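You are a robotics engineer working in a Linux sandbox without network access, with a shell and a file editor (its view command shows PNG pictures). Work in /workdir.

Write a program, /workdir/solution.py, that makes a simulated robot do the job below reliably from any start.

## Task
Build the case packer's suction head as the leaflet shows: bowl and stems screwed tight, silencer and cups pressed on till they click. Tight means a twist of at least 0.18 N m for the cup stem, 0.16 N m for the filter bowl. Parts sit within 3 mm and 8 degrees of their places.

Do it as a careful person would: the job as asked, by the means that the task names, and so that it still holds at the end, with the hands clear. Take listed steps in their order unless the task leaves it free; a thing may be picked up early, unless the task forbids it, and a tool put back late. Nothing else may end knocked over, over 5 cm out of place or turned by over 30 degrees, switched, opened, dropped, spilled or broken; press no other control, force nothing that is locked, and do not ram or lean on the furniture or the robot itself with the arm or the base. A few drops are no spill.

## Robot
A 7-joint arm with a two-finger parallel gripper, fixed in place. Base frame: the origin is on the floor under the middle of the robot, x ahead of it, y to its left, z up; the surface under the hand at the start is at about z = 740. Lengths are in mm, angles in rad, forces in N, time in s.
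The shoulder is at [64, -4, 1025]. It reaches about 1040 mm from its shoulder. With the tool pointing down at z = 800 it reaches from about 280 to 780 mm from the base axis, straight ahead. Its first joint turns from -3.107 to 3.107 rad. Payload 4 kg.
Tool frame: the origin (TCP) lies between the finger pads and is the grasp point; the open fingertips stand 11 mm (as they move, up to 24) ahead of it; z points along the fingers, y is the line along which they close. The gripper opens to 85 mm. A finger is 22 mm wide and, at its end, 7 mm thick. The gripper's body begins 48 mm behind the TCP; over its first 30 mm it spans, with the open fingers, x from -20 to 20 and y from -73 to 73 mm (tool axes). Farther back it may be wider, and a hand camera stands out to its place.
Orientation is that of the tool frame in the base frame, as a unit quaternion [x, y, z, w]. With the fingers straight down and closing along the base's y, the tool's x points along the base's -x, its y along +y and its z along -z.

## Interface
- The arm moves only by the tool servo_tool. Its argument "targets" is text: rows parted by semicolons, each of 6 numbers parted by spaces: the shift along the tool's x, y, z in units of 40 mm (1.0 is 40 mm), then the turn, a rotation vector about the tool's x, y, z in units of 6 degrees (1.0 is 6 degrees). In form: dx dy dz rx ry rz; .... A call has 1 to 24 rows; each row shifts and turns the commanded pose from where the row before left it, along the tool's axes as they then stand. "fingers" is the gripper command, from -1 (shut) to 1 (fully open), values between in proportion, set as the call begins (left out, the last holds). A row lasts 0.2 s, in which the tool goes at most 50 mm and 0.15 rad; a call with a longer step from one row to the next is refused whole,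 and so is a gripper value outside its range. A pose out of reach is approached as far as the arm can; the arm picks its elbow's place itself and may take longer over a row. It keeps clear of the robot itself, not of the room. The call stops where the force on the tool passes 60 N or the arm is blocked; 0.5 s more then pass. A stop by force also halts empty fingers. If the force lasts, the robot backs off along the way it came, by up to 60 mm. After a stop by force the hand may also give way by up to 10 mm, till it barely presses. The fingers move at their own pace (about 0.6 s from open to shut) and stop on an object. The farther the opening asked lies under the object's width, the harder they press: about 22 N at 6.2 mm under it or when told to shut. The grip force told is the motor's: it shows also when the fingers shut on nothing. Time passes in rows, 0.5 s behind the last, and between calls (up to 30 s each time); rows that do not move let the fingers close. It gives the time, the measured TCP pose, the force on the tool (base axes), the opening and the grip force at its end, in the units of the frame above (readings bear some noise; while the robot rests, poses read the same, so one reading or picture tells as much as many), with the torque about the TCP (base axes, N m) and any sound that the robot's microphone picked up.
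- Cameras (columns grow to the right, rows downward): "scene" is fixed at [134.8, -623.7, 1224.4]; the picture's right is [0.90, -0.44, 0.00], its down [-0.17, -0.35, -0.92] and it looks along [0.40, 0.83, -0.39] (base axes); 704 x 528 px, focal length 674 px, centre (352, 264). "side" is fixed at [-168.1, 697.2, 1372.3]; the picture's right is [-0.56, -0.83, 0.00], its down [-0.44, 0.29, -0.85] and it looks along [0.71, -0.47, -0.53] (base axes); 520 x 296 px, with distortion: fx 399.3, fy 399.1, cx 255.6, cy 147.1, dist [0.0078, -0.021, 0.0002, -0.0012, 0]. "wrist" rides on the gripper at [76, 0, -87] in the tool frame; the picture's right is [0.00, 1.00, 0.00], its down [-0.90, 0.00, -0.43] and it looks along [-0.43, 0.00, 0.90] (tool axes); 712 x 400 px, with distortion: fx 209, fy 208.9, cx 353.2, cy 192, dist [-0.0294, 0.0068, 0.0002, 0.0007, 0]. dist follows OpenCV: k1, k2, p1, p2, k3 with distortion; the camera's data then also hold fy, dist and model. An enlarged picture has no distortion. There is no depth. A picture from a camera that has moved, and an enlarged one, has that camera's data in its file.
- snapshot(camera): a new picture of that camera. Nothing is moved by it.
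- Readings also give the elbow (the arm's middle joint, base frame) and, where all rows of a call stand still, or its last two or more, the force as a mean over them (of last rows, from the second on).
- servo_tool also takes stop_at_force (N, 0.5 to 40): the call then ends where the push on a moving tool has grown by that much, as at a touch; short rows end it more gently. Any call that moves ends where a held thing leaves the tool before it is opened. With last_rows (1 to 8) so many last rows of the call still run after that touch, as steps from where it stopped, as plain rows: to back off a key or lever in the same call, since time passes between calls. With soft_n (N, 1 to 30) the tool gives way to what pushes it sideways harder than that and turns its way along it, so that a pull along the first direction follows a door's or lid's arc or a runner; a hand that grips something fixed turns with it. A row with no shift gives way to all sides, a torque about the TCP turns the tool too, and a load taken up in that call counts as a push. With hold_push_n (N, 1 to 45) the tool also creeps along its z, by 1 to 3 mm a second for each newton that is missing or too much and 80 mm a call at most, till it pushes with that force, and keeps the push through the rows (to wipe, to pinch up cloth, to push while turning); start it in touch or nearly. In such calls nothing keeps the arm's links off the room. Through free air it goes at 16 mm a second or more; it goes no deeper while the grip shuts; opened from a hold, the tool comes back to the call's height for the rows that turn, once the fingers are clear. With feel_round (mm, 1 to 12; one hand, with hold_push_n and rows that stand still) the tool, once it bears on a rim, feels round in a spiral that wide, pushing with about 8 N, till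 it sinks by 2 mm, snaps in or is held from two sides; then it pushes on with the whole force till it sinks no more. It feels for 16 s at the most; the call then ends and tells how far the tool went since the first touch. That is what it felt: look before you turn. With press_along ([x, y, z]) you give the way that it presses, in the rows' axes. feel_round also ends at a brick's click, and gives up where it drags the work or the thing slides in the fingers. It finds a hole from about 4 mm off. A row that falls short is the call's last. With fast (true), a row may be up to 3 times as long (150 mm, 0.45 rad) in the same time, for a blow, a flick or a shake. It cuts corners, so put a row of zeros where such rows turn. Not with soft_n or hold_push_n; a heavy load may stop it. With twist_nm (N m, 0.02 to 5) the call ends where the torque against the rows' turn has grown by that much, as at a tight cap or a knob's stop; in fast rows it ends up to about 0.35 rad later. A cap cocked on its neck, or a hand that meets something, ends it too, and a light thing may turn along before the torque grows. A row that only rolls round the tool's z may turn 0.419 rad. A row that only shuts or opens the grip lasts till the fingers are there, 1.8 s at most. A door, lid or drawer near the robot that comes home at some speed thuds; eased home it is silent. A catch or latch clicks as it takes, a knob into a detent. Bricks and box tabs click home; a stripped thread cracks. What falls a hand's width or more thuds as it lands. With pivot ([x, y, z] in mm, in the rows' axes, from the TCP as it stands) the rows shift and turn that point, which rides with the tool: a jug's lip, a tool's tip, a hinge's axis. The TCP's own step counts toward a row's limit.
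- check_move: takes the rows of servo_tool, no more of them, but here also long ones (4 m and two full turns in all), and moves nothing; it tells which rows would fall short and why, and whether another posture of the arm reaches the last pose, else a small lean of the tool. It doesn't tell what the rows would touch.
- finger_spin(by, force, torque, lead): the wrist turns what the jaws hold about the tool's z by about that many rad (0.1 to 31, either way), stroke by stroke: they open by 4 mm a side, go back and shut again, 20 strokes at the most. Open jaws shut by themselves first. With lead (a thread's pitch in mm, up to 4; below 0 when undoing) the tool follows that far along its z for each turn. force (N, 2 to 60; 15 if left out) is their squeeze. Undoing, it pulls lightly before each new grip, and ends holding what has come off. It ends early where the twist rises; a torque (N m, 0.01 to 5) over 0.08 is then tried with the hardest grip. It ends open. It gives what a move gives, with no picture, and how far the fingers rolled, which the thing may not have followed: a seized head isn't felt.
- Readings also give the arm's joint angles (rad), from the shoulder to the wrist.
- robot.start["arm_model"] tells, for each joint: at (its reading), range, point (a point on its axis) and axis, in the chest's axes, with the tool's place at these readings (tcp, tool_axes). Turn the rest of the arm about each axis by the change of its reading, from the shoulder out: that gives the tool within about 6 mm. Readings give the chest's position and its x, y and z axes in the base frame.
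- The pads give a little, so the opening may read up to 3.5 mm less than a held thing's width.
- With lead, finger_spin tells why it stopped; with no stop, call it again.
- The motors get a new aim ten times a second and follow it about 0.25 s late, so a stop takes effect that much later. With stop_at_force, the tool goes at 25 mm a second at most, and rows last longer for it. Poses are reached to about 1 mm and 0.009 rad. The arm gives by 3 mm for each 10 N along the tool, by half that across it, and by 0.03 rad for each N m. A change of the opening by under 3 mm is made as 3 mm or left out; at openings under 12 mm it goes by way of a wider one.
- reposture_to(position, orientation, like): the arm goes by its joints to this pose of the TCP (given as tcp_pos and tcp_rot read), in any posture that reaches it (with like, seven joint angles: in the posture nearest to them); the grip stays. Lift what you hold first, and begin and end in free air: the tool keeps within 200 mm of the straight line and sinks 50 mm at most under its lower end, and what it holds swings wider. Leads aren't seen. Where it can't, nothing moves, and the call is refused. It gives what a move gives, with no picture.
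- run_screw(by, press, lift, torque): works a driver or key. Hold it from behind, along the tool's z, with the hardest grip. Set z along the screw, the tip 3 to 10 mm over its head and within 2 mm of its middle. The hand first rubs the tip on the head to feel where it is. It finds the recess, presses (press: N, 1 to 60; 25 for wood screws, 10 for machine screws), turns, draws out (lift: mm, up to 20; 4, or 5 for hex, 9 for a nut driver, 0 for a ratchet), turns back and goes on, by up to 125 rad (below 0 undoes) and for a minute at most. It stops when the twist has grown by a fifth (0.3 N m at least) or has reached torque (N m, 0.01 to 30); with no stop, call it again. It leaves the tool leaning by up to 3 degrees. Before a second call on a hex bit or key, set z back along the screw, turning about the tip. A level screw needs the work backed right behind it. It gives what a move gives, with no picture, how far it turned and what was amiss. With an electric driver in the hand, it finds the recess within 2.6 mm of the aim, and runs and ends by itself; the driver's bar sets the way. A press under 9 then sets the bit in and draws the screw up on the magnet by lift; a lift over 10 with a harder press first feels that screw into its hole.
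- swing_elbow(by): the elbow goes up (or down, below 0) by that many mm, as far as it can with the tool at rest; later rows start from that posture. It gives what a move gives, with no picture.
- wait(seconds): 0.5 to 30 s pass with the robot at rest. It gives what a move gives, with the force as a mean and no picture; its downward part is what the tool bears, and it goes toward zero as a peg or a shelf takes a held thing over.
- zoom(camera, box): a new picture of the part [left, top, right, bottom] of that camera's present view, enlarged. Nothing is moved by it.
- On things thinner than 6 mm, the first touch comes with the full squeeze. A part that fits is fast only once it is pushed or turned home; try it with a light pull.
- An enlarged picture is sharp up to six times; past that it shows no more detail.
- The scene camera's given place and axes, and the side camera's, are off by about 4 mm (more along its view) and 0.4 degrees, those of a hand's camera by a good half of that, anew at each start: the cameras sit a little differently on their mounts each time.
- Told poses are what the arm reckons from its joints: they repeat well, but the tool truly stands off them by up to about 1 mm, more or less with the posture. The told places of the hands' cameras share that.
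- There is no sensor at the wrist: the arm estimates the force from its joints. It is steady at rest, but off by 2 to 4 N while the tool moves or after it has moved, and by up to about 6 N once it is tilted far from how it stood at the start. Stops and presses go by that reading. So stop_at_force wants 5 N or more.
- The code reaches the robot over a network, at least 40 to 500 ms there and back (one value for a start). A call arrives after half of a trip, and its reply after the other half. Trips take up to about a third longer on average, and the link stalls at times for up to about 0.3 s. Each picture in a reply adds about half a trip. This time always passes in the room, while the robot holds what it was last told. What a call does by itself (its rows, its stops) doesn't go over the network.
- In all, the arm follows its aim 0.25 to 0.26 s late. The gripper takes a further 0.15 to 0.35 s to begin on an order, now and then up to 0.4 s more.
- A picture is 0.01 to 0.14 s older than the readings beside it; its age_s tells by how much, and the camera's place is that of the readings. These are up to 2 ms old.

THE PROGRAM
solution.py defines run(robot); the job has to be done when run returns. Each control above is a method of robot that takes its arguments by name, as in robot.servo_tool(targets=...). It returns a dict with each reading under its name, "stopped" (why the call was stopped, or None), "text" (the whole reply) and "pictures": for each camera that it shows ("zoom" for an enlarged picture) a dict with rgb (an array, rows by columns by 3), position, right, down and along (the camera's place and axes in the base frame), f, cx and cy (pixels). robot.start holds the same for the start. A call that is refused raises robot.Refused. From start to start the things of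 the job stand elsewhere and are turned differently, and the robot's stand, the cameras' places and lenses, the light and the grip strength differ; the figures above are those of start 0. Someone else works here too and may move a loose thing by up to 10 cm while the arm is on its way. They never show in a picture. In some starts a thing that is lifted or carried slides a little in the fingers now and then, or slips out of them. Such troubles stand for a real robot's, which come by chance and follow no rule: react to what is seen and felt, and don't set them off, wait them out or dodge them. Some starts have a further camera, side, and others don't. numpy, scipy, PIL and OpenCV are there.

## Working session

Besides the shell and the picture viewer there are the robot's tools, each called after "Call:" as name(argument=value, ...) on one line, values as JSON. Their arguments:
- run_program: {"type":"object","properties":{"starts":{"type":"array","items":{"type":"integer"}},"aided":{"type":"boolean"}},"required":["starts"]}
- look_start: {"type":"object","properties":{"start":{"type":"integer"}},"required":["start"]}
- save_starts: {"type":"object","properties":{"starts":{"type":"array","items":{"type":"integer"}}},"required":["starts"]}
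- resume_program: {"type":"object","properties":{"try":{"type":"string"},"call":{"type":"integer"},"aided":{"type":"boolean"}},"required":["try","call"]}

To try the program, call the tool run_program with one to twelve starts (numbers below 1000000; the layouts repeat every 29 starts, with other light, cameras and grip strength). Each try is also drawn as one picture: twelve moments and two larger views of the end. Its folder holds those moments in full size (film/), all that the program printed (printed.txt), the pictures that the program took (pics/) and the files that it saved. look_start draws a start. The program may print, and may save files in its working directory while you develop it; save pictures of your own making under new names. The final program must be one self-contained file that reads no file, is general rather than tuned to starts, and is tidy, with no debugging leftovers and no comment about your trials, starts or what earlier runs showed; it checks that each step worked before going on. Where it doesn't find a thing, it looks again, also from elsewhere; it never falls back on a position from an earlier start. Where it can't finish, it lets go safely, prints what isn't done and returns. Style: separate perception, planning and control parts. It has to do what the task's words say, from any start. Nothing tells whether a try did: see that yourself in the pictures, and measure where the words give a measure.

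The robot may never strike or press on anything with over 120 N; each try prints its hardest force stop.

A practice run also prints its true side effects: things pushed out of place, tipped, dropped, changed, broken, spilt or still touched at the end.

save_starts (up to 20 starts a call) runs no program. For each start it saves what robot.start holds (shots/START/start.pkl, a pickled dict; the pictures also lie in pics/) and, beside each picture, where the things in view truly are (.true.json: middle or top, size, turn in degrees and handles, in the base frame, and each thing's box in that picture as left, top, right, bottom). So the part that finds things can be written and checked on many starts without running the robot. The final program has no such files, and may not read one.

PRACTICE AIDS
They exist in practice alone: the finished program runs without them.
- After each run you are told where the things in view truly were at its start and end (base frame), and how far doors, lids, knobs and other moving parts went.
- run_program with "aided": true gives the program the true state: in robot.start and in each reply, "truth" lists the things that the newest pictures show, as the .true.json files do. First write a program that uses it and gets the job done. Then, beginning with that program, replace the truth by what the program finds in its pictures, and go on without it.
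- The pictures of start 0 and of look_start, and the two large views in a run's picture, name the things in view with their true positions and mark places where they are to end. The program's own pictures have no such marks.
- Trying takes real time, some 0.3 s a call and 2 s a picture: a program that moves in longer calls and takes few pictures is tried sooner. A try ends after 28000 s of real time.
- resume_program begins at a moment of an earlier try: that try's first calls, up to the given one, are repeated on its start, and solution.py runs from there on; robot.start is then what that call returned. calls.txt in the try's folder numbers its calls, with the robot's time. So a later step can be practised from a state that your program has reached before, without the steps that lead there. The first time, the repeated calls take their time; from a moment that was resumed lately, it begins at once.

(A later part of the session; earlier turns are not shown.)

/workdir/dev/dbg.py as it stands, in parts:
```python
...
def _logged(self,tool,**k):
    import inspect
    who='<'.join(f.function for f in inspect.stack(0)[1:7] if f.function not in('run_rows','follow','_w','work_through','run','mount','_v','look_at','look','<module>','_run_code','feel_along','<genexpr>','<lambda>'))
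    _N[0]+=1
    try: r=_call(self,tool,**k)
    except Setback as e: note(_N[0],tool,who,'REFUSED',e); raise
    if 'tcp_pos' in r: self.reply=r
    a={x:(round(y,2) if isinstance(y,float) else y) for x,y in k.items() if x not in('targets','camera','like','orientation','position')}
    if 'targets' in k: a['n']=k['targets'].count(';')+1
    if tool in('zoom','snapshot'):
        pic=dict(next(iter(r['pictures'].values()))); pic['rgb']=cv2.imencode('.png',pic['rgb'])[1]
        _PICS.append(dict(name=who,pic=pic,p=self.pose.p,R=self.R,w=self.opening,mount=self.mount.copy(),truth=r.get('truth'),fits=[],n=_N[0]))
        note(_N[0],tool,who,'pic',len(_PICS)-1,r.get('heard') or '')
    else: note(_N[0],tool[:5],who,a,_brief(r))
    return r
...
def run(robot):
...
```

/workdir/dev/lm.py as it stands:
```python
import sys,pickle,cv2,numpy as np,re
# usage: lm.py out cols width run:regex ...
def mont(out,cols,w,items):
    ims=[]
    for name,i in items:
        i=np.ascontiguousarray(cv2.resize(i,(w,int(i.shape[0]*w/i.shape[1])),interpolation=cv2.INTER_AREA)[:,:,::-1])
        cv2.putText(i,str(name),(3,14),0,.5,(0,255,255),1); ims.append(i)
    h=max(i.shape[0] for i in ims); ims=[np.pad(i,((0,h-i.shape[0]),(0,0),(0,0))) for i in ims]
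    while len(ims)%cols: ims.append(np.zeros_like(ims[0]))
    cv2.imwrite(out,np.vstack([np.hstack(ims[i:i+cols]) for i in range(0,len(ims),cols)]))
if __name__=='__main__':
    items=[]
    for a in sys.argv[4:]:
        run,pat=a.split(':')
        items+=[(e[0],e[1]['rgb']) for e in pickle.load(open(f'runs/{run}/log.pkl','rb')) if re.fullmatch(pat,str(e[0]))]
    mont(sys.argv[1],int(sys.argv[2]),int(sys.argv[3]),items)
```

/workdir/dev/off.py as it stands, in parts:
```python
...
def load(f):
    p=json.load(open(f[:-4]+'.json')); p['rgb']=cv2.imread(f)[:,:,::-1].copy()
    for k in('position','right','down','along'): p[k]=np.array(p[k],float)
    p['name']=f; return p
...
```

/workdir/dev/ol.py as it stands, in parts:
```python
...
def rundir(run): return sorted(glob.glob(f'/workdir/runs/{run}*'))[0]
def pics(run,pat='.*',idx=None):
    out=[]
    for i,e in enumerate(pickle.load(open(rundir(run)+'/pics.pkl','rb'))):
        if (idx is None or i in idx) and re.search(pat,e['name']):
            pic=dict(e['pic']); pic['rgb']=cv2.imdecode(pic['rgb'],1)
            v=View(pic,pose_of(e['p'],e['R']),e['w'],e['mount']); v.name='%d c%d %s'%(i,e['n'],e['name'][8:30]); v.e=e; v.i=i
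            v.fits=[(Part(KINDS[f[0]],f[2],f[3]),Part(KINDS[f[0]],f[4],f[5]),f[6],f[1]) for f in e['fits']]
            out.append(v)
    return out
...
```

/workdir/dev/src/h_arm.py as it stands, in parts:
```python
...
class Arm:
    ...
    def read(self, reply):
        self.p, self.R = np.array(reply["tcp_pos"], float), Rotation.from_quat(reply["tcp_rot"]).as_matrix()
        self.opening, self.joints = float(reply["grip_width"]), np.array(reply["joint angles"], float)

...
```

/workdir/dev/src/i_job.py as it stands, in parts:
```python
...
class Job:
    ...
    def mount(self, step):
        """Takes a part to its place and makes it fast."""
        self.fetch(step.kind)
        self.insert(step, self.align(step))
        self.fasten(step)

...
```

Call:
run_program(starts=[4,5,6,7,8,9])

```text
start 4: the program ran to its end; ended at 1974 s after 618 calls; force stops 0; side effects: none; picture: runs/020_start4/film.png
truly, at the start (base frame, mm): spacer ring middle [439.0, 97.0, 744.0], turned 149.0 degrees; dust strainer middle [750.0, -331.0, 749.0], turned 155.0 degrees; dust strainer middle [690.0, -323.0, 749.0], turned -108.0 degrees; spacer ring middle [460.0, 380.0, 744.0], turned -75.0 degrees; dust strainer middle [520.0, -332.0, 749.0], turned -138.0 degrees; spacer ring middle [621.0, 262.0, 744.0], turned 162.0 degrees; dust strainer middle [419.0, -84.0, 749.0], turned 11.0 degrees; filter element middle [668.0, 365.0, 758.0], turned 78.0 degrees; cup stem middle [632.0, 529.0, 752.0], turned -82.0 degrees; suction cup middle [443.0, -29.0, 759.0], turned -174.0 degrees; cup stem middle [325.0, 163.0, 752.0], turned -89.0 degrees; suction cup middle [460.0, -470.0, 759.0], turned -62.0 degrees; cup stem middle [679.0, 152.0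, 752.0], turned -127.0 degrees; suction cup middle [506.0, 2.0, 759.0], turned 107.0 degrees; cup stem middle [688.0, 303.0, 752.0], turned 160.0 degrees; suction cup middle [694.0, -253.0, 759.0], turned -176.0 degrees
truly, at the end (base frame, mm): spacer ring middle [552.0, 88.0, 792.0], turned 83.0 degrees; dust strainer middle [638.0, -89.0, 847.0], turned 172.0 degrees; spacer ring middle [637.0, -88.0, 792.0], turned 88.0 degrees; dust strainer middle [552.0, -88.0, 847.0], turned -91.0 degrees; spacer ring middle [552.0, -89.0, 792.0], turned -77.0 degrees; dust strainer middle [638.0, 87.0, 847.0], turned -92.0 degrees; spacer ring middle [638.0, 87.0, 792.0], turned -167.0 degrees; dust strainer middle [552.0, 88.0, 847.0], turned 35.0 degrees; filter element middle [595.0, 28.0, 806.0], turned 21.0 degrees; cup stem middle [552.0, 88.0, 821.0], turned -108.0 degrees; suction cup middle [638.0, -88.0, 852.0], turned 154.0 degrees; cup stem middle [552.0, -88.0, 821.0], turned -110.0 degrees; suction cup middle [638.0, 88.0, 852.0], turned -3.0 degrees; cup stem middle [638.0, 88.0, 821.0], turned -63.0 degrees; suction cup middle [552.0, -88.0, 852.0], turned 98.0 degrees; cup stem middle [638.0, -88.0, 821.0], turned 73.0 degrees
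[387] Setback: the suction cup has moved in the fingers.
[391] Setback: the part left the fingers.
[444] Setback: no suction cup could be taken.
[497] Setback: no suction cup could be taken.
[596] Setback: the part left the fingers.
[618] The suction head is built.
real 1533 s, cpu 119 s

start 5: the program ran to its end; ended at 1650 s after 610 calls; force stops 0; side effects: none; picture: runs/020_start5/film.png
truly, at the start (base frame, mm): spacer ring middle [569.0, 14.0, 744.0], turned -22.0 degrees; dust strainer middle [685.0, -555.0, 749.0], turned -109.0 degrees; spacer ring middle [653.0, 160.0, 744.0], turned -120.0 degrees; dust strainer middle [785.0, -585.0, 749.0], turned 173.0 degrees; dust strainer middle [473.0, -554.0, 749.0], turned 64.0 degrees; spacer ring middle [495.0, 217.0, 744.0], turned 76.0 degrees; filter element middle [490.0, -89.0, 758.0], turned -43.0 degrees; cup stem middle [670.0, -47.0, 752.0], turned -131.0 degrees; suction cup middle [732.0, -446.0, 759.0], turned 94.0 degrees; cup stem middle [412.0, 100.0, 752.0], turned -55.0 degrees; suction cup middle [474.0, -198.0, 759.0], turned 111.0 degrees; cup stem middle [381.0, 173.0, 752.0], turned -143.0 degrees; suction cup middle [592.0, -662.0, 759.0], turned -67.0 degrees; cup stem middle [640.0, 45.0, 752.0], turned -154.0 degrees; suction cup middle [330.0, -292.0, 759.0], turned 79.0 degrees; filter bowl middle [549.0, 96.0, 765.0], turned -75.0 degrees
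truly, at the end (base frame, mm): spacer ring middle [552.0, -112.0, 792.0], turned -67.0 degrees; dust strainer middle [638.0, -112.0, 847.0], turned -78.0 degrees; spacer ring middle [637.0, -112.0, 792.0], turned -102.0 degrees; dust strainer middle [551.0, -288.0, 847.0], turned -179.0 degrees; spacer ring middle [638.0, -287.0, 792.0], turned -7.0 degrees; dust strainer middle [552.0, -112.0, 847.0], turned 104.0 degrees; spacer ring middle [553.0, -288.0, 792.0], turned 94.0 degrees; dust strainer middle [638.0, -288.0, 847.0], turned 33.0 degrees; filter element middle [596.0, -172.0, 806.0], turned -50.0 degrees; cup stem middle [552.0, -112.0, 821.0], turned -111.0 degrees; suction cup middle [552.0, -288.0, 852.0], turned -159.0 degrees; cup stem middle [638.0, -288.0, 821.0], turned -126.0 degrees; suction cup middle [552.0, -112.0, 852.0], turned 129.0 degrees; cup stem middle [552.0, -288.0, 821.0], turned 48.0 degrees; suction cup middle [638.0, -288.0, 852.0], turned -42.0 degrees; cup stem middle [638.0, -112.0, 821.0], turned -69.0 degrees
[467] Setback: the part left the fingers.
[495] Setback: the part left the fingers.
[531] Setback: the fingers did not close on the suction cup.
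[543] Setback: the part left the fingers.
[610] The suction head is built.
real 1334 s, cpu 148 s

start 6: the program ran to its end; ended at 1218 s after 495 calls; force stops 0; side effects: none; picture: runs/020_start6/film.png
truly, at the start (base frame, mm): spacer ring middle [598.0, 386.0, 744.0], turned -112.0 degrees; dust strainer middle [470.0, -313.0, 749.0], turned -119.0 degrees; spacer ring middle [664.0, 411.0, 744.0], turned 170.0 degrees; dust strainer middle [714.0, -80.0, 749.0], turned -151.0 degrees; spacer ring middle [743.0, 342.0, 744.0], turned -21.0 degrees; dust strainer middle [546.0, -351.0, 749.0], turned -161.0 degrees; spacer ring middle [441.0, 301.0, 744.0], turned -156.0 degrees; dust strainer middle [558.0, -175.0, 749.0], turned 121.0 degrees; filter element middle [727.0, -35.0, 758.0], turned -63.0 degrees; cup stem middle [806.0, 243.0, 752.0], turned 76.0 degrees; suction cup middle [639.0, -321.0, 759.0], turned -44.0 degrees; cup stem middle [632.0, 197.0, 752.0], turned 88.0 degrees; suction cup middle [498.0, -492.0, 759.0], turned -156.0 degrees; cup stem middle [467.0, 434.0, 752.0], turned -173.0 degrees; suction cup middle [715.0, -222.0, 759.0], turned -11.0 degrees; cup stem middle [703.0, 259.0, 752.0], turned 121.0 degrees
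truly, at the end (base frame, mm): spacer ring middle [638.0, 87.0, 792.0], turned -92.0 degrees; dust strainer middle [470.0, -313.0, 749.0], turned -119.0 degrees; spacer ring middle [552.0, -89.0, 792.0], turned -167.0 degrees; dust strainer middle [714.0, -80.0, 749.0], turned -151.0 degrees; spacer ring middle [639.0, -87.0, 792.0], turned -84.0 degrees; dust strainer middle [546.0, -351.0, 749.0], turned -161.0 degrees; spacer ring middle [552.0, 88.0, 792.0], turned 116.0 degrees; dust strainer middle [558.0, -175.0, 749.0], turned 121.0 degrees; filter element middle [596.0, 28.0, 806.0], turned -27.0 degrees; cup stem middle [496.0, 249.0, 765.0], turned 101.0 degrees; suction cup middle [639.0, -321.0, 759.0], turned -44.0 degrees; cup stem middle [552.0, 88.0, 821.0], turned 73.0 degrees; suction cup middle [498.0, -492.0, 759.0], turned -156.0 degrees; cup stem middle [552.0, -88.0, 821.0], turned 68.0 degrees; suction cup middle [715.0, -222.0, 759.0], turned -11.0 degrees; cup stem middle [638.0, 88.0, 821.0], turned 82.0 degrees
[53] Setback: the filter bowl has moved in the fingers.
[97] Setback: the filter bowl has moved in the fingers.
[129] Setback: the filter bowl has moved in the fingers.
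[149] Setback: the filter bowl has moved in the fingers.
[465] Setback: the spot on the table is not free.
[470] Setback: the spot on the table is not free.
[475] Setback: the spot on the table is not free.
[480] Setback: the spot on the table is not free.
[485] Setback: the spot on the table is not free.
[485] Stopped: the cup stem could not be mounted.
[495] Not mounted: cup stem, dust strainer, dust strainer, dust strainer, dust strainer, suction cup, suction cup, suction cup, suction cup.
real 1008 s, cpu 94 s

start 7: the program ran to its end; ended at 1594 s after 397 calls; force stops 0; side effects: none; picture: runs/020_start7/film.png
truly, at the start (base frame, mm): spacer ring middle [599.0, 131.0, 744.0], turned 16.0 degrees; dust strainer middle [535.0, -435.0, 749.0], turned 175.0 degrees; spacer ring middle [622.0, 270.0, 744.0], turned -8.0 degrees; dust strainer middle [488.0, -496.0, 749.0], turned -52.0 degrees; spacer ring middle [770.0, -210.0, 744.0], turned 136.0 degrees; dust strainer middle [486.0, -241.0, 749.0], turned 119.0 degrees; spacer ring middle [775.0, 4.0, 744.0], turned -90.0 degrees; filter element middle [467.0, 236.0, 758.0], turned -131.0 degrees; cup stem middle [828.0, 199.0, 752.0], turned -93.0 degrees; suction cup middle [587.0, -353.0, 759.0], turned 91.0 degrees; cup stem middle [535.0, 319.0, 752.0], turned -104.0 degrees; suction cup middle [436.0, -487.0, 759.0], turned -146.0 degrees; cup stem middle [702.0, 225.0, 752.0], turned -143.0 degrees; suction cup middle [530.0, -285.0, 759.0], turned -3.0 degrees; cup stem middle [860.0, 102.0, 752.0], turned 36.0 degrees; suction cup middle [450.0, -374.0, 759.0], turned -106.0 degrees
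truly, at the end (base frame, mm): spacer ring middle [602.0, -62.0, 792.0], turned -52.0 degrees; dust strainer middle [535.0, -435.0, 749.0], turned 175.0 degrees; spacer ring middle [688.0, -62.0, 792.0], turned 17.0 degrees; dust strainer middle [488.0, -496.0, 749.0], turned -52.0 degrees; spacer ring middle [689.0, -238.0, 792.0], turned 99.0 degrees; dust strainer middle [486.0, -241.0, 749.0], turned 119.0 degrees; spacer ring middle [602.0, -238.0, 792.0], turned -41.0 degrees; dust strainer middle [744.0, -167.0, 749.0], turned 145.0 degrees; filter element middle [645.0, -123.0, 806.0], turned -173.0 degrees; cup stem middle [688.0, -62.0, 821.0], turned -94.0 degrees; suction cup middle [587.0, -353.0, 759.0], turned 91.0 degrees; cup stem middle [602.0, -238.0, 821.0], turned -125.0 degrees; suction cup middle [436.0, -487.0, 759.0], turned -146.0 degrees; cup stem middle [602.0, -62.0, 821.0], turned 70.0 degrees; suction cup middle [530.0, -285.0, 759.0], turned -3.0 degrees; cup stem middle [860.0, 102.0, 752.0], turned 36.0 degrees
[395] Stopped: no cup stem was found within reach.
[397] Not mounted: cup stem, dust strainer, dust strainer, dust strainer, dust strainer, suction cup, suction cup, suction cup, suction cup.
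real 1307 s, cpu 176 s

start 8: the program ran to its end; ended at 550 s after 331 calls; force stops 0; side effects: none; picture: runs/020_start8/film.png
truly, at the start (base frame, mm): spacer ring middle [864.0, 235.0, 744.0], turned -64.0 degrees; dust strainer middle [737.0, -230.0, 749.0], turned 11.0 degrees; spacer ring middle [561.0, 387.0, 744.0], turned -67.0 degrees; dust strainer middle [451.0, -322.0, 749.0], turned 41.0 degrees; spacer ring middle [555.0, 308.0, 744.0], turned 171.0 degrees; dust strainer middle [510.0, -316.0, 749.0], turned 63.0 degrees; spacer ring middle [722.0, 96.0, 744.0], turned -9.0 degrees; filter element middle [740.0, 47.0, 758.0], turned -139.0 degrees; cup stem middle [586.0, 435.0, 752.0], turned 94.0 degrees; suction cup middle [636.0, -201.0, 759.0], turned 61.0 degrees; cup stem middle [767.0, 162.0, 752.0], turned -1.0 degrees; suction cup middle [351.0, -258.0, 759.0], turned 69.0 degrees; cup stem middle [671.0, 180.0, 752.0], turned -96.0 degrees; suction cup middle [756.0, -323.0, 759.0], turned 35.0 degrees; cup stem middle [704.0, 292.0, 752.0], turned 161.0 degrees; suction cup middle [480.0, -175.0, 759.0], turned -4.0 degrees
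truly, at the end (base frame, mm): spacer ring middle [864.0, 235.0, 744.0], turned -64.0 degrees; dust strainer middle [737.0, -230.0, 749.0], turned 11.0 degrees; spacer ring middle [561.0, 387.0, 744.0], turned -67.0 degrees; dust strainer middle [451.0, -322.0, 749.0], turned 41.0 degrees; spacer ring middle [555.0, 308.0, 744.0], turned 171.0 degrees; dust strainer middle [510.0, -316.0, 749.0], turned 63.0 degrees; spacer ring middle [722.0, 96.0, 744.0], turned -9.0 degrees; dust strainer middle [724.0, 3.0, 749.0], turned 52.0 degrees; filter element middle [646.0, 28.0, 806.0], turned -141.0 degrees; cup stem middle [586.0, 435.0, 752.0], turned 94.0 degrees; suction cup middle [636.0, -201.0, 759.0], turned 61.0 degrees; cup stem middle [767.0, 162.0, 752.0], turned -1.0 degrees; suction cup middle [351.0, -258.0, 759.0], turned 69.0 degrees; cup stem middle [671.0, 180.0, 752.0], turned -96.0 degrees; suction cup middle [756.0, -323.0, 759.0], turned 35.0 degrees; cup stem middle [704.0, 292.0, 752.0], turned 161.0 degrees
[95] Setback: no filter bowl could be taken.
[148] Setback: no filter bowl could be taken.
[201] Setback: no filter bowl could be taken.
[276] Setback: no filter bowl could be taken.
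[329] Setback: no filter bowl could be taken.
[329] Stopped: the filter bowl could not be mounted.
[331] Not mounted: filter bowl, silencer, spacer ring, spacer ring, spacer ring, spacer ring, cup stem, cup stem, cup stem, cup stem, dust strainer, dust strainer, dust strainer, dust strainer, suction cup, suction cup, suction cup, suction cup.
real 479 s, cpu 66 s

start 9: the program ran to its end; ended at 1630 s after 601 calls; force stops 0; side effects: pick cup0 is still touched; picture: runs/020_start9/film.png
truly, at the start (base frame, mm): spacer ring middle [672.0, 67.0, 744.0], turned -3.0 degrees; dust strainer middle [618.0, -346.0, 749.0], turned -82.0 degrees; spacer ring middle [494.0, -242.0, 744.0], turned 89.0 degrees; dust strainer middle [679.0, -391.0, 749.0], turned -144.0 degrees; spacer ring middle [352.0, 105.0, 744.0], turned -49.0 degrees; dust strainer middle [749.0, -433.0, 749.0], turned 53.0 degrees; spacer ring middle [685.0, -22.0, 744.0], turned 39.0 degrees; dust strainer middle [797.0, -536.0, 749.0], turned -32.0 degrees; filter element middle [422.0, 139.0, 758.0], turned -98.0 degrees; cup stem middle [486.0, -109.0, 752.0], turned -167.0 degrees; suction cup middle [496.0, -567.0, 759.0], turned -54.0 degrees; cup stem middle [711.0, 162.0, 752.0], turned -145.0 degrees; suction cup middle [419.0, -337.0, 759.0], turned -153.0 degrees; cup stem middle [604.0, 103.0, 752.0], turned -44.0 degrees; suction cup middle [559.0, -459.0, 759.0], turned 90.0 degrees; cup stem middle [619.0, 189.0, 752.0], turned 126.0 degrees
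truly, at the end (base frame, mm): spacer ring middle [553.0, -62.0, 792.0], turned -60.0 degrees; spacer ring middle [639.0, -238.0, 792.0], turned 35.0 degrees; spacer ring middle [552.0, -239.0, 792.0], turned -21.0 degrees; spacer ring middle [638.0, -63.0, 792.0], turned 101.0 degrees; dust strainer middle [639.0, -238.0, 847.0], turned -18.0 degrees; filter element middle [595.0, -122.0, 806.0], turned -131.0 degrees; cup stem middle [638.0, -238.0, 821.0], turned 56.0 degrees; suction cup middle [328.0, -192.0, 981.0], turned -53.0 degrees; cup stem middle [638.0, -62.0, 821.0], turned -109.0 degrees; suction cup middle [638.0, -62.0, 852.0], turned -114.0 degrees; cup stem middle [552.0, -62.0, 821.0], turned -110.0 degrees; suction cup middle [552.0, -62.0, 852.0], turned 130.0 degrees; cup stem middle [552.0, -238.0, 821.0], turned 50.0 degrees; suction cup middle [561.0, -237.0, 859.0], turned 68.0 degrees; filter bowl middle [595.0, -122.0, 813.0], turned 51.0 degrees; exhaust silencer middle [595.0, -186.0, 813.0], turned 173.0 degrees
[391] Setback: the part left the fingers.
[402] Setback: the fingers did not close on the suction cup.
[428] Setback: the fingers did not close on the suction cup.
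[483] Setback: the part left the fingers.
[506] Setback: the part left the fingers.
[549] Setback: the part left the fingers.
[563] Setback: the part left the fingers.
[599] Setback: the part left the fingers.
[599] Stopped: the suction cup could not be mounted.
[601] Not mounted: suction cup, suction cup.
real 1429 s, cpu 203 s
```

```bash
cd /workdir; cat > dev/lg.sh <<'E'
#!/bin/bash
# lg.sh run from to [width]  (call numbers)
awk -v a=$2 -v b=$3 '/^[0-9]+ /{n=$1} n>=a&&n<=b' /workdir/runs/$1*/log.txt | sed -E 's/ \| q: \[[^]]*\]//; s/np.float64//g; s/array//g; s/np.(True|False)_/\1/g; s/<<module>//; s/<_run_code//; s/travel<travel/travel/; s/ \| T: \[[^]]*\]//; s/(<[a-z_]+)(<[a-z_]+)+/\1/; s/ \([0-9.]+s\)$//; s/: the force on the tool changed.*/ FORCE/; s/.stop_at_force./saf/; s/suction |spacer |filter |dust |cup (stem)/\1/; s/  +/ /g; s/, / /g' | cut -c1-${4:-170}
E
dev/lg.sh 020_start4 378 415
```

```text
378 servo confirm<fasten {'n': 2} 1566.4 | [550.8 87.1 909.0] | F: [-0.1 -3.1 0.2] | w: 49.1 | g: 0.0
379 zoom examine<confirm pic 109 
 fit cup 2 at [551.54 87.29 851.62] d_tool [-0.02 -0.28 4.38] turn 0.0 match 0.95 seen 1.00
 examine rise -0.4
 work_through DONE cup (88.0 43.0) t=1566 real=1157
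 choose cup [443. -28. 760.] up roll 0 tilt 0 lean 0 end 0 slack 16 aside 0
380 servo travel<close_in {'fingers': 0.32 'n': 8} 1569.9 | [442.9 -28.0 813.4] | F: [1.1 -1.5 -0.4] | w: 56.0 | g: 0.0
381 zoom close_in<fetch pic 110 
 fit cup 2 at [442.41 -29.25 759.5 ] d_tool [-0.58 0.95 0. ] turn 0.0 match 0.96 seen 1.00
 fit cup 2 at [442.14 -29.26 759.5 ] d_tool [-0.27 0.02 0. ] turn 0.0 match 0.21 seen 1.00
382 servo creep<reach {saf: 8.0 'n': 6} 1572.3 | [442.6 -29.0 786.5] | F: [0.4 -1.5 1.9] | w: 56.0 | g: 0.0
383 servo grip<take {'fingers': -0.15 'n': 1} 1573.7 | [442.6 -29.0 786.9] | F: [0.2 -0.9 3.6] | w: 36.8 | g: 1.7
384 servo take<fetch {'n': 2} 1574.8 | [441.7 -29.6 814.7] | F: [-1.1 -1.1 -1.3] | w: 36.8 | g: 1.6
385 zoom measure_held<take pic 111 
 fit cup 2 at [441.9 -29.97 787.59] d_tool [ 0.15 0.54 -0. ] turn 0.0 match 0.64 seen 0.72
 fit cup 3 at [441.76 -29.89 787.28] d_tool [-0. 0.47 0.31] turn 0.2 match 0.65 seen 0.72
 measure_held (True True) held [-0.02 0.54 27.4 ] [-0. 0. -1.]
386 servo travel<align {'n': 11} 1578.4 | [636.7 89.1 959.7] | F: [-0.8 -1.8 -0.3] | w: 36.8 | g: 1.9
387 zoom align pic 112 
 fit cup 2 at [636.75 89.12 932.75] d_tool [-0.06 -0.33 -0. ] turn 0.0 match 0.58 seen 0.71
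 fit cup 3 at [637.02 87.72 931.82] d_tool [0. 1.09 0.93] turn 1.3 match 0.69 seen 0.73
 fit cup 4 at [634.73 88.18 929.34] d_tool [-2.19 0.29 3.41] turn 1.9 match 0.74 seen 0.74
 measure_held (True False) held [-0.02 1.63 28.33] [ 0.02 0. -1. ]
## call 387 Setback: the cup has moved in the fingers.
388 servo travel<set_down {'n': 7} 1582.5 | [608.1 253.2 817.2] | F: [0.1 0.2 1.2] | w: 36.8 | g: 1.3
389 zoom measure_held<set_down pic 113 
 fit cup 2 at [608.68 252.01 789.09] d_tool [-0.4 -0.69 0. ] turn 0.0 match 0.67 seen 0.72
 fit cup 3 at [608.9 252.49 789.97] d_tool [ 0.02 -1.03 -0.87] turn 1.3 match 0.62 seen 0.72
 measure_held (True True) held [-0.42 0.94 28.33] [ 0.02 0. -1. ]
390 servo creep<set_down {saf: 8.0 'n': 5} 1584.7 | [609.0 254.1 795.8] | F: [-0.9 -0.7 -0.5] | w: 36.8 | g: 1.6
391 servo set_down<resume {saf: 6.0 'n': 10} 1587.7 | [608.8 253.9 784.2] | F: [-0.3 -2.1 2.5] | w: 36.8 | g: 2.0 | stopped in row 10: the held thing left the tool; the c
## call 391 Setback: the part left the fingers.
392 wait wait<resume {'seconds': 1.5} 1589.8 | [608.8 253.9 784.2] | F: [-0.6 -1.2 1.0] | w: 36.8 | g: 1.4
393 servo travel<look_from {'fingers': 1.0 'n': 9} 1592.3 | [592.4 229.5 911.1] | F: [-0.4 -0.4 -1.0] | w: 84.8 | g: 0.0
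394 snapshot look_from<look_around pic 114 
395 servo travel<look_from {'fingers': 1.0 'n': 10} 1595.4 | [579.8 257.5 910.8] | F: [-0.3 -0.5 -0.5] | w: 84.8 | g: 0.0
396 snapshot look_from<look_around pic 115 
 update_parts cup [592. 232. 760.] up; cup [506. 3. 760.] up; cup [ 458. -470. 760.] up
 choose cup [592. 232. 760.] up roll 0 tilt 0 lean 0 end 0 slack 16 aside 0
397 servo travel<close_in {'fingers': 0.32 'n': 8} 1598.9 | [591.6 231.9 814.8] | F: [-0.8 -0.4 -0.6] | w: 56.0 | g: 0.1
398 zoom close_in<fetch pic 116 
 fit cup 2 at [594. 233.82 759.5 ] d_tool [ 2.66 -0.59 -0.02] turn 0.0 match 0.22 seen 1.00
 fit cup 2 at [592.72 234.42 759.5 ] d_tool [-0.94 -1.06 0.01] turn 0.0 match 0.13 seen 1.00
399 servo travel<look_from {'fingers': 1.0 'n': 9} 1601.8 | [574.2 208.5 911.1] | F: [-0.6 0.8 -0.3] | w: 84.8 | g: 0.2
400 snapshot look_from<look_around pic 117 
401 servo travel<look_from {'fingers': 1.0 'n': 11} 1605.1 | [563.3 236.0 911.0] | F: [0.5 -1.7 1.1] | w: 84.8 | g: 0.0
402 snapshot look_from<look_around pic 118 
 update_parts cup [591. 232. 760.] up; cup [506. 3. 760.] up; cup [ 458. -470. 760.] up
 choose cup [591. 232. 760.] up roll -0 tilt 0 lean 0 end 0 slack 16 aside 0
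403 servo travel<close_in {'fingers': 0.32 'n': 8} 1609.0 | [590.9 232.7 815.0] | F: [-0.9 -1.1 -0.5] | w: 56.0 | g: 0.1
404 zoom close_in<fetch pic 119 
 fit cup 2 at [592.4 235.5 759.5] d_tool [ 2.55 -2.43 -0. ] turn 0.0 match 0.26 seen 1.00
 fit cup 2 at [593.94 235.34 759.5 ] d_tool [ 1.35 0.76 -0. ] turn 0.0 match 0.09 seen 1.00
405 servo travel<look_from {'fingers': 1.0 'n': 9} 1611.9 | [573.6 207.7 911.5] | F: [-1.3 -0.9 0.3] | w: 84.8 | g: 0.1
406 snapshot look_from<look_around pic 120 
407 servo travel<look_from {'fingers': 1.0 'n': 10} 1615.0 | [561.9 236.4 911.2] | F: [-0.8 -1.2 -1.8] | w: 84.8 | g: 0.0
408 snapshot look_from<look_around pic 121 
 update_parts cup [592. 232. 760.] up; cup [506. 3. 760.] up; cup [ 458. -470. 760.] up
 choose cup [592. 232. 760.] up roll 0 tilt 0 lean 0 end 0 slack 16 aside 0
409 servo travel<close_in {'fingers': 0.32 'n': 8} 1618.3 | [591.9 231.7 813.5] | F: [-0.4 -1.8 -0.2] | w: 56.0 | g: 0.0
410 zoom close_in<fetch pic 122 
 fit cup 2 at [594.1 233.97 759.5 ] d_tool [ 2.98 -1.37 0.01] turn 0.0 match 0.20 seen 1.00
 fit cup 2 at [592.8 234.62 759.5 ] d_tool [-0.93 -1.12 -0. ] turn 0.0 match 0.11 seen 1.00
411 servo travel<look_from {'fingers': 1.0 'n': 9} 1621.3 | [575.2 208.0 911.8] | F: [0.2 -1.4 -0.6] | w: 84.8 | g: 0.0
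412 snapshot look_from<look_around pic 123 
413 servo travel<look_from {'fingers': 1.0 'n': 10} 1624.4 | [562.9 235.1 910.6] | F: [0.3 -1.4 1.1] | w: 84.8 | g: 0.0
414 snapshot look_from<look_around pic 124 
 update_parts cup [591. 232. 760.] up; cup [506. 3. 760.] up; cup [ 458. -470. 760.] up
 choose cup [591. 232. 760.] up roll 0 tilt 0 lean 0 end 0 slack 16 aside 0
415 servo travel<close_in {'fingers': 0.32 'n': 8} 1628.2 | [590.7 231.8 814.5] | F: [0.0 -0.7 0.2] | w: 56.0 | g: 0.0
```

```bash
cd /workdir; cat dev/pv.py; python3 dev/pv.py 020_start4 3 520 109,110,111,112,113,116
```

```text
# usage: pv.py run cols width (regex | i,j,k) [raw] -> /tmp/m.png
exec(open('/workdir/dev/ol.py').read())
import os
if os.path.exists('/tmp/m.png'): os.remove('/tmp/m.png')
run,cols,w,sel=sys.argv[1],int(sys.argv[2]),int(sys.argv[3]),sys.argv[4]
vs=pics(run,idx=[int(x) for x in sel.split(',')]) if re.fullmatch(r'[\d,]+',sel) else pics(run,sel)
out=[]
for v in vs:
    im=v.rgb.copy()
    if len(sys.argv)<6:
        for f,c in zip(v.fits,[(255,255,0),(255,0,255),(0,255,0),(255,128,0)]*3): overlay(v,[f[1]],im,c)
    out.append((v.name+' '+' '.join('%.2f'%f[2] for f in v.fits),im))
mont('/tmp/m.png',cols,w,out); print(len(out))
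6
```

View /tmp/m.png

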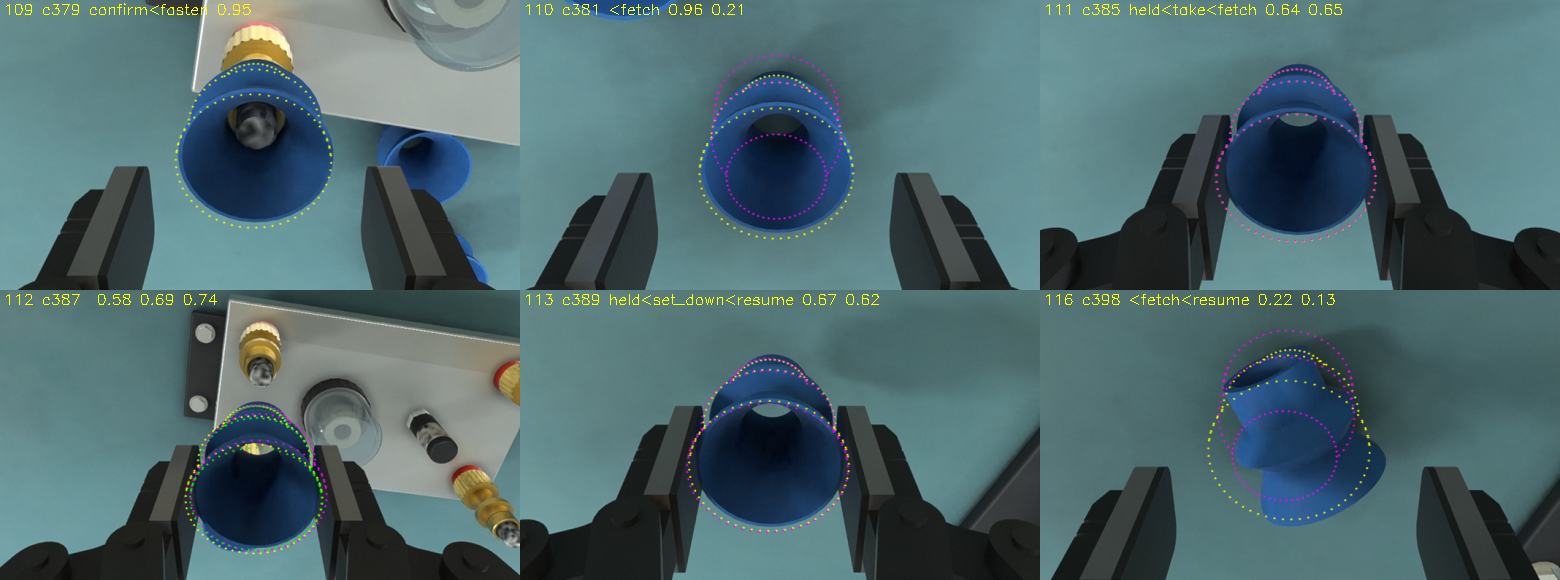

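```bash
cd /workdir; python3 - <<'E'
s=open('dev/ol.py').read()
s=s.replace("pic['rgb']=cv2.imdecode(pic['rgb'],1)","pic['rgb']=cv2.imdecode(pic['rgb'],1); pic['position']=np.array(pic['position'])-bias(run)")
s=s.replace("def pics(","""@lru_cache(None)
def bias(run):
    P=pickle.load(open(rundir(run)+'/pics.pkl','rb'))
    if 'bias' in P[0]: return P[0]['bias']
    if int(run[:3])<20: return 0
    st=pickle.load(open('/workdir/shots/%s/start.pkl'%rundir(run).split('start')[-1],'rb'))
    return np.array(st['pictures']['wrist']['position'])-st['tcp_pos']-Rotation.from_quat(st['tcp_rot']).as_matrix()@CAMERA_IN_TOOL
def pics(""")
open('dev/ol.py','w').write(s)
s=open('dev/dbg.py').read()
s=s.replace("mount=self.mount.copy(),truth","mount=self.mount.copy(),bias=self.camera_bias,truth")
open('dev/dbg.py','w').write(s)
E
dev/lg.sh 020_start4 364 377 | grep -v "^ fit"; echo; grep -n "cup\b.*\(True\|False\)\|measure_held" runs/020_start5/log.txt | grep -v "^[0-9]*:[0-9]" | tail -32 | awk '{print $3,$4,$6,$7,$8,$9}' | sed 's/np.//g' | tr '\n' ';'; echo; dev/lg.sh 020_start5 455 468 | grep -v "^ fit"
```

```text
364 zoom examine<confirm pic 105 
 examine rise 0.0
 work_through DONE strainer (-88.0 -43.0) t=1539 real=1130
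 choose cup [ 693. -255. 759.] up roll 0 tilt 0 lean 0 end 0 slack 16 aside 0
365 servo travel<close_in {'fingers': 0.32 'n': 7} 1543.1 | [693.5 -254.8 814.6] | F: [-0.8 -1.5 -0.2] | w: 55.6 | g: 0.2
366 zoom close_in<fetch pic 106 
367 servo creep<reach {saf: 8.0 'n': 6} 1545.4 | [693.8 -252.3 786.4] | F: [0.4 -0.3 0.5] | w: 55.6 | g: 0.1
368 servo grip<take {'fingers': -0.15 'n': 1} 1546.7 | [694.1 -252.7 787.3] | F: [0.4 -0.3 1.1] | w: 36.8 | g: 2.1
369 servo take<fetch {'n': 2} 1547.8 | [693.5 -253.1 815.1] | F: [-1.3 -1.8 -0.5] | w: 36.8 | g: 1.6
370 zoom measure_held<take pic 107 
 measure_held (True True) held [-0.25 0.38 27.8 ] [ 0. 0. -1.]
371 servo travel<align {'n': 15} 1552.0 | [550.6 88.9 960.1] | F: [0.1 -0.6 -1.1] | w: 36.8 | g: 1.5
372 zoom align pic 108 
 measure_held (True True) held [-0.14 -0.64 27.8 ] [ 0. 0. -1.]
 site_offset [ 1.04 -0.42 0. ]
373 servo creep<insert {saf: 8.0 'n': 11} 1555.6 | [552.7 86.1 910.8] | F: [-0.3 -0.7 0.6] | w: 36.8 | g: 1.9
374 servo insert {saf: 6.0 'n': 21} 1560.4 | [552.0 86.8 879.3] | F: [-0.2 -0.3 -0.1] | w: 39.3 | g: 7.0
 insert foot 44.0
375 servo grip<click {'fingers': -1.0 'n': 1} 1561.5 | [552.0 86.8 879.3] | F: [0.0 -0.6 0.1] | w: 39.3 | g: 23.2
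376 servo press<click {'hold_push_n': 12.0 'soft_n': 2.0 'n': 8} 1563.8 | [551.6 88.0 877.0] | F: [-2.5 1.8 11.4] | w: 39.3 | g: 22.7 | heard: snap
377 servo grip<release {'fingers': 0.15 'n': 1} 1565.3 | [551.5 88.0 877.0] | F: [-0.5 0.2 -1.5] | w: 49.1 | g: 0.0

(True_, True) [ 0.11 0.17 25.7;(True_, True) [-3.49 0.18 23.99] [;(True_, True) [-3.49 0.25 23.99] [;(True_, True) [-0.17 0.27 24.9 ];(True_, True) [-0.12 0.39 24.9 ];(True_, True) [-5.85 0.54 22.78] [;(True_, True) [-5.91 0.53 22.78] [;(True_, True) [-0.04 0.59 25.1 ];(True_, True) [ 0.04 0.27 25.1;(True_, True) [-7.37 0.89 25.98] [;(True_, True) [-7.33 0.73 25.98] [;(True_, True) [-0.12 0.28 24.7 ];(True_, True) [-0.1 0.26 24.7 ];(True_, True) [-0.11 1.41 26.6 ];(True_, True) [-0.15 1.17 26.6 ];(True_, True) [ 0.59 0.11 27.41];(True_, True) [ 0.52 0.18 27.41];(True_, True) [ 0.02 1.31 27.9;(True_, True) [-0.16 0.31 27.9 ];(True_, True) [ 0.08 0.21 27.23];(True_, True) [ 0.01 0.14 27.23];(True_, False) [-12.17 0.61 39.71] [;(True_, True) [-12.12 0.59 39.71] [;(True_, True) [-0.11 1.36 27.1 ];(True_, False) [-8.02 -0.11 31.26] [;(True_, True) [-7.93 -0.1 31.26] [;(True_, True) [ 0.15 1.43 27.1;(True_, True) [ 0.12 1.56 27.1;(True_, False) [-11.07 0.12 28.52] [;(True_, True) [-11.02 0.1 28.52] [;(True_, True) [-0.65 1.52 27.8 ];(True_, True) [-0.87 0.32 27.8 ];
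455 servo grip<release {'fingers': -0.51 'n': 1} 1386.4 | [637.7 -288.5 869.9] | F: [0.9 0.6 -0.3] | w: 20.7 | g: 0.0
456 servo confirm<fasten {'n': 2} 1387.5 | [637.8 -288.3 902.3] | F: [0.6 1.2 -0.6] | w: 20.7 | g: 0.1
457 zoom examine<confirm pic 143 
 examine rise 1.0
 work_through DONE strainer (-88.0 -43.0) t=1388 real=1089
 choose cup [ 475. -198. 760.] up roll 0 tilt 0 lean 0 end 0 slack 16 aside 0
458 servo travel<close_in {'fingers': 0.32 'n': 8} 1391.1 | [474.9 -198.2 814.4] | F: [0.5 0.1 -0.1] | w: 56.8 | g: 0.0
459 zoom close_in<fetch pic 144 
460 servo creep<reach {saf: 8.0 'n': 6} 1393.6 | [473.5 -198.9 785.7] | F: [0.0 0.6 1.6] | w: 56.8 | g: 0.1
461 servo grip<take {'fingers': -0.15 'n': 1} 1394.9 | [473.7 -198.9 786.1] | F: [0.1 1.0 2.0] | w: 36.5 | g: 1.7
462 servo take<fetch {'n': 2} 1396.0 | [473.5 -199.7 815.4] | F: [0.7 0.2 0.0] | w: 36.5 | g: 2.1
463 zoom measure_held<take pic 145 
 measure_held (True True) held [-0.11 1.41 26.6 ] [-0.01 -0. -1. ]
464 servo travel<align {'n': 7} 1398.8 | [550.7 -110.6 957.5] | F: [-0.5 -0.4 -0.2] | w: 36.5 | g: 1.6
465 zoom align pic 146 
 measure_held (True True) held [-0.15 1.17 26.6 ] [-0.01 -0. -1. ]
 site_offset [ 1.43 -0.02 0. ]
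466 servo creep<insert {saf: 8.0 'n': 10} 1402.1 | [551.9 -111.9 910.4] | F: [-0.1 0.7 1.3] | w: 36.5 | g: 1.8
467 servo insert {saf: 6.0 'n': 21} 1405.7 | [552.2 -112.5 886.8] | F: [-0.1 0.4 0.2] | w: 35.9 | g: 1.8 | stopped in row 16: the held thing left the tool; the commanded 
## call 467 Setback: the part left the fingers.
468 wait wait<resume {'seconds': 1.5} 1407.9 | [552.2 -112.5 886.8] | F: [0.2 0.7 0.0] | w: 36.5 | g: 1.5
```

```bash
cd /workdir; python3 dev/pv.py 020_start5 2 712 144,145,146,147; dev/lg.sh 020_start5 469 545 | grep -v "^ fit\|snapshot\|look_from\|zoom\|travel\|creep" | cut -c1-150
```

```text
4
 examine rise 0.9
 choose cup [ 552. -113. 853.] up roll 0 tilt 0 lean 0 end 0 slack 16 aside 0
474 servo grip<take {'fingers': -0.15 'n': 1} 1415.5 | [552.1 -112.3 880.3] | F: [-0.1 1.9 0.0] | w: 38.4 | g: 5.8
475 servo take<fetch {'n': 2} 1416.5 | [551.1 -113.2 908.2] | F: [-0.8 0.2 0.3] | w: 38.4 | g: 6.2
 measure_held (True True) held [ 0.59 0.11 27.41] [-0. -0. -1.]
 measure_held (True True) held [ 0.52 0.18 27.41] [-0. -0. -1.]
 site_offset [1.34 0.18 0. ]
480 servo insert {saf: 6.0 'n': 21} 1426.9 | [552.0 -112.4 880.4] | F: [-0.4 0.8 2.9] | w: 38.0 | g: 6.0
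 insert foot 45.5
481 servo grip<click {'fingers': -1.0 'n': 1} 1428.7 | [552.3 -112.5 880.4] | F: [-0.5 0.7 3.6] | w: 38.0 | g: 35.1
482 servo press<click {'hold_push_n': 12.0 'soft_n': 2.0 'n': 8} 1431.0 | [551.7 -112.5 879.2] | F: [-2.4 0.4 12.7] | w: 38.0 | g: 35.0 | heard: snap
483 servo grip<release {'fingers': 0.15 'n': 1} 1432.7 | [551.7 -112.5 879.2] | F: [0.0 0.8 0.5] | w: 48.8 | g: 0.1
484 servo confirm<fasten {'n': 2} 1433.8 | [550.9 -112.6 909.2] | F: [-0.1 1.1 -0.9] | w: 48.8 | g: 0.2
 examine rise 0.1
 work_through DONE cup (88.0 43.0) t=1434 real=1132
 choose cup [ 331. -293. 760.] up roll 0 tilt 0 lean 0 end 0 slack 16 aside 0
489 servo grip<take {'fingers': -0.15 'n': 1} 1441.9 | [329.3 -292.6 787.4] | F: [0.8 -0.3 0.3] | w: 36.9 | g: 2.2
490 servo take<fetch {'n': 2} 1443.2 | [330.1 -292.3 814.2] | F: [-0.3 1.8 -0.8] | w: 36.9 | g: 2.1
 measure_held (True True) held [ 0.02 1.31 27.9 ] [ 0.01 0. -1. ]
 measure_held (True True) held [-0.16 0.31 27.9 ] [ 0.01 0. -1. ]
 site_offset [ 1.42 -1.75 0. ]
495 servo insert {saf: 6.0 'n': 21} 1454.9 | [637.0 -113.4 885.9] | F: [-0.1 0.4 -0.3] | w: 36.5 | g: 1.4 | stopped in row 17: the held thing left the
## call 495 Setback: the part left the fingers.
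496 wait wait<resume {'seconds': 1.5} 1457.1 | [637.0 -113.4 885.9] | F: [-0.7 0.9 1.0] | w: 36.9 | g: 2.0
 examine rise 1.0
 choose cup [ 638. -113. 853.] up roll 0 tilt 0 lean 0 end 0 slack 16 aside 0
502 servo grip<take {'fingers': -0.15 'n': 1} 1464.9 | [638.0 -112.9 880.2] | F: [0.8 1.2 0.5] | w: 39.5 | g: 11.2
503 servo take<fetch {'n': 2} 1466.1 | [638.3 -113.0 908.6] | F: [0.1 -0.6 -1.4] | w: 39.5 | g: 11.3
 measure_held (True True) held [ 0.08 0.21 27.23] [-0. 0. -1.]
 measure_held (True True) held [ 0.01 0.14 27.23] [-0. 0. -1.]
 site_offset [ 1.33 -1.33 0. ]
508 servo insert {saf: 6.0 'n': 21} 1476.7 | [638.1 -112.7 880.1] | F: [-0.2 1.3 3.4] | w: 39.5 | g: 11.2
 insert foot 45.4
509 servo grip<click {'fingers': -1.0 'n': 1} 1478.4 | [638.2 -112.8 880.1] | F: [-0.2 1.5 3.8] | w: 39.5 | g: 36.0
510 servo press<click {'hold_push_n': 12.0 'soft_n': 2.0 'n': 8} 1480.7 | [638.1 -112.8 878.7] | F: [-0.6 1.9 11.4] | w: 39.5 | g: 35.3 | heard: snap
511 servo grip<release {'fingers': 0.15 'n': 1} 1482.4 | [638.0 -112.8 878.6] | F: [1.0 1.6 0.9] | w: 49.2 | g: 0.0
512 servo confirm<fasten {'n': 2} 1483.5 | [638.3 -113.1 909.3] | F: [0.1 1.3 -0.5] | w: 49.2 | g: 0.0
 examine rise -0.4
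 work_through DONE cup (88.0 -43.0) t=1484 real=1179
 choose cup [ 731. -448. 759.] up roll 0 tilt -24 lean -24 end 0 slack 16 aside 0
517 servo grip<take {'fingers': -0.15 'n': 1} 1491.6 | [727.8 -443.9 786.1] | F: [0.2 1.6 1.2] | w: 37.2 | g: 2.0
518 servo take<fetch {'n': 2} 1492.7 | [714.5 -435.5 817.5] | F: [0.5 1.1 0.7] | w: 36.9 | g: 2.8
 measure_held (True False) held [-12.17 0.61 39.71] [ 0.44 0. -0.9 ]
 measure_held (True True) held [-12.12 0.59 39.71] [ 0.44 -0. -0.9 ]
523 servo set_down<fetch {saf: 6.0 'n': 11} 1501.5 | [525.6 -446.8 795.9] | F: [0.7 2.3 1.3] | w: 36.9 | g: 1.8
524 servo grip<release {'fingers': 0.22 'n': 1} 1502.8 | [525.6 -446.9 796.0] | F: [0.7 2.3 1.4] | w: 52.4 | g: 0.2
525 servo let_go<set_down {'n': 1} 1503.6 | [518.4 -440.1 813.0] | F: [0.9 2.4 0.6] | w: 52.4 | g: 0.1
 choose cup [ 530. -452. 760.] up roll 0 tilt 0 lean 0 end 0 slack 16 aside 0
529 servo grip<take {'fingers': -0.15 'n': 1} 1510.7 | [531.8 -452.1 787.7] | F: [0.8 1.2 0.9] | w: 30.8 | g: 15.5 | stopped in row 1: the held thing 
530 servo grip<release {'fingers': 0.32 'n': 1} 1511.8 | [531.8 -452.0 787.7] | F: [0.4 1.0 0.3] | w: 56.4 | g: 0.1
531 servo take<fetch {'n': 2} 1512.9 | [531.5 -452.1 814.6] | F: [0.6 0.6 0.5] | w: 56.4 | g: 0.0
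## call 531 Setback: the fingers did not close on the cup.
532 wait wait<resume {'seconds': 1.5} 1515.1 | [531.4 -452.1 814.8] | F: [0.9 0.6 0.6] | w: 56.4 | g: 0.0
 update_parts cup [ 533. -453. 760.] up; cup [ 595. -662. 760.] up
 choose cup [ 533. -453. 760.] up roll 0 tilt 0 lean 0 end 0 slack 16 aside 0
540 servo grip<take {'fingers': -0.15 'n': 1} 1527.9 | [532.4 -452.3 786.6] | F: [-0.1 1.2 1.7] | w: 37.2 | g: 2.3
541 servo take<fetch {'n': 2} 1529.0 | [531.4 -452.5 815.7] | F: [-0.4 0.3 -0.6] | w: 36.9 | g: 2.0
 measure_held (True True) held [-0.11 1.36 27.1 ] [-0. -0. -1.]
## call 543 Setback: the part left the fingers.
544 wait wait<resume {'seconds': 1.5} 1532.8 | [531.5 -452.0 853.2] | F: [-0.4 1.2 0.0] | w: 35.5 | g: 0.1
```

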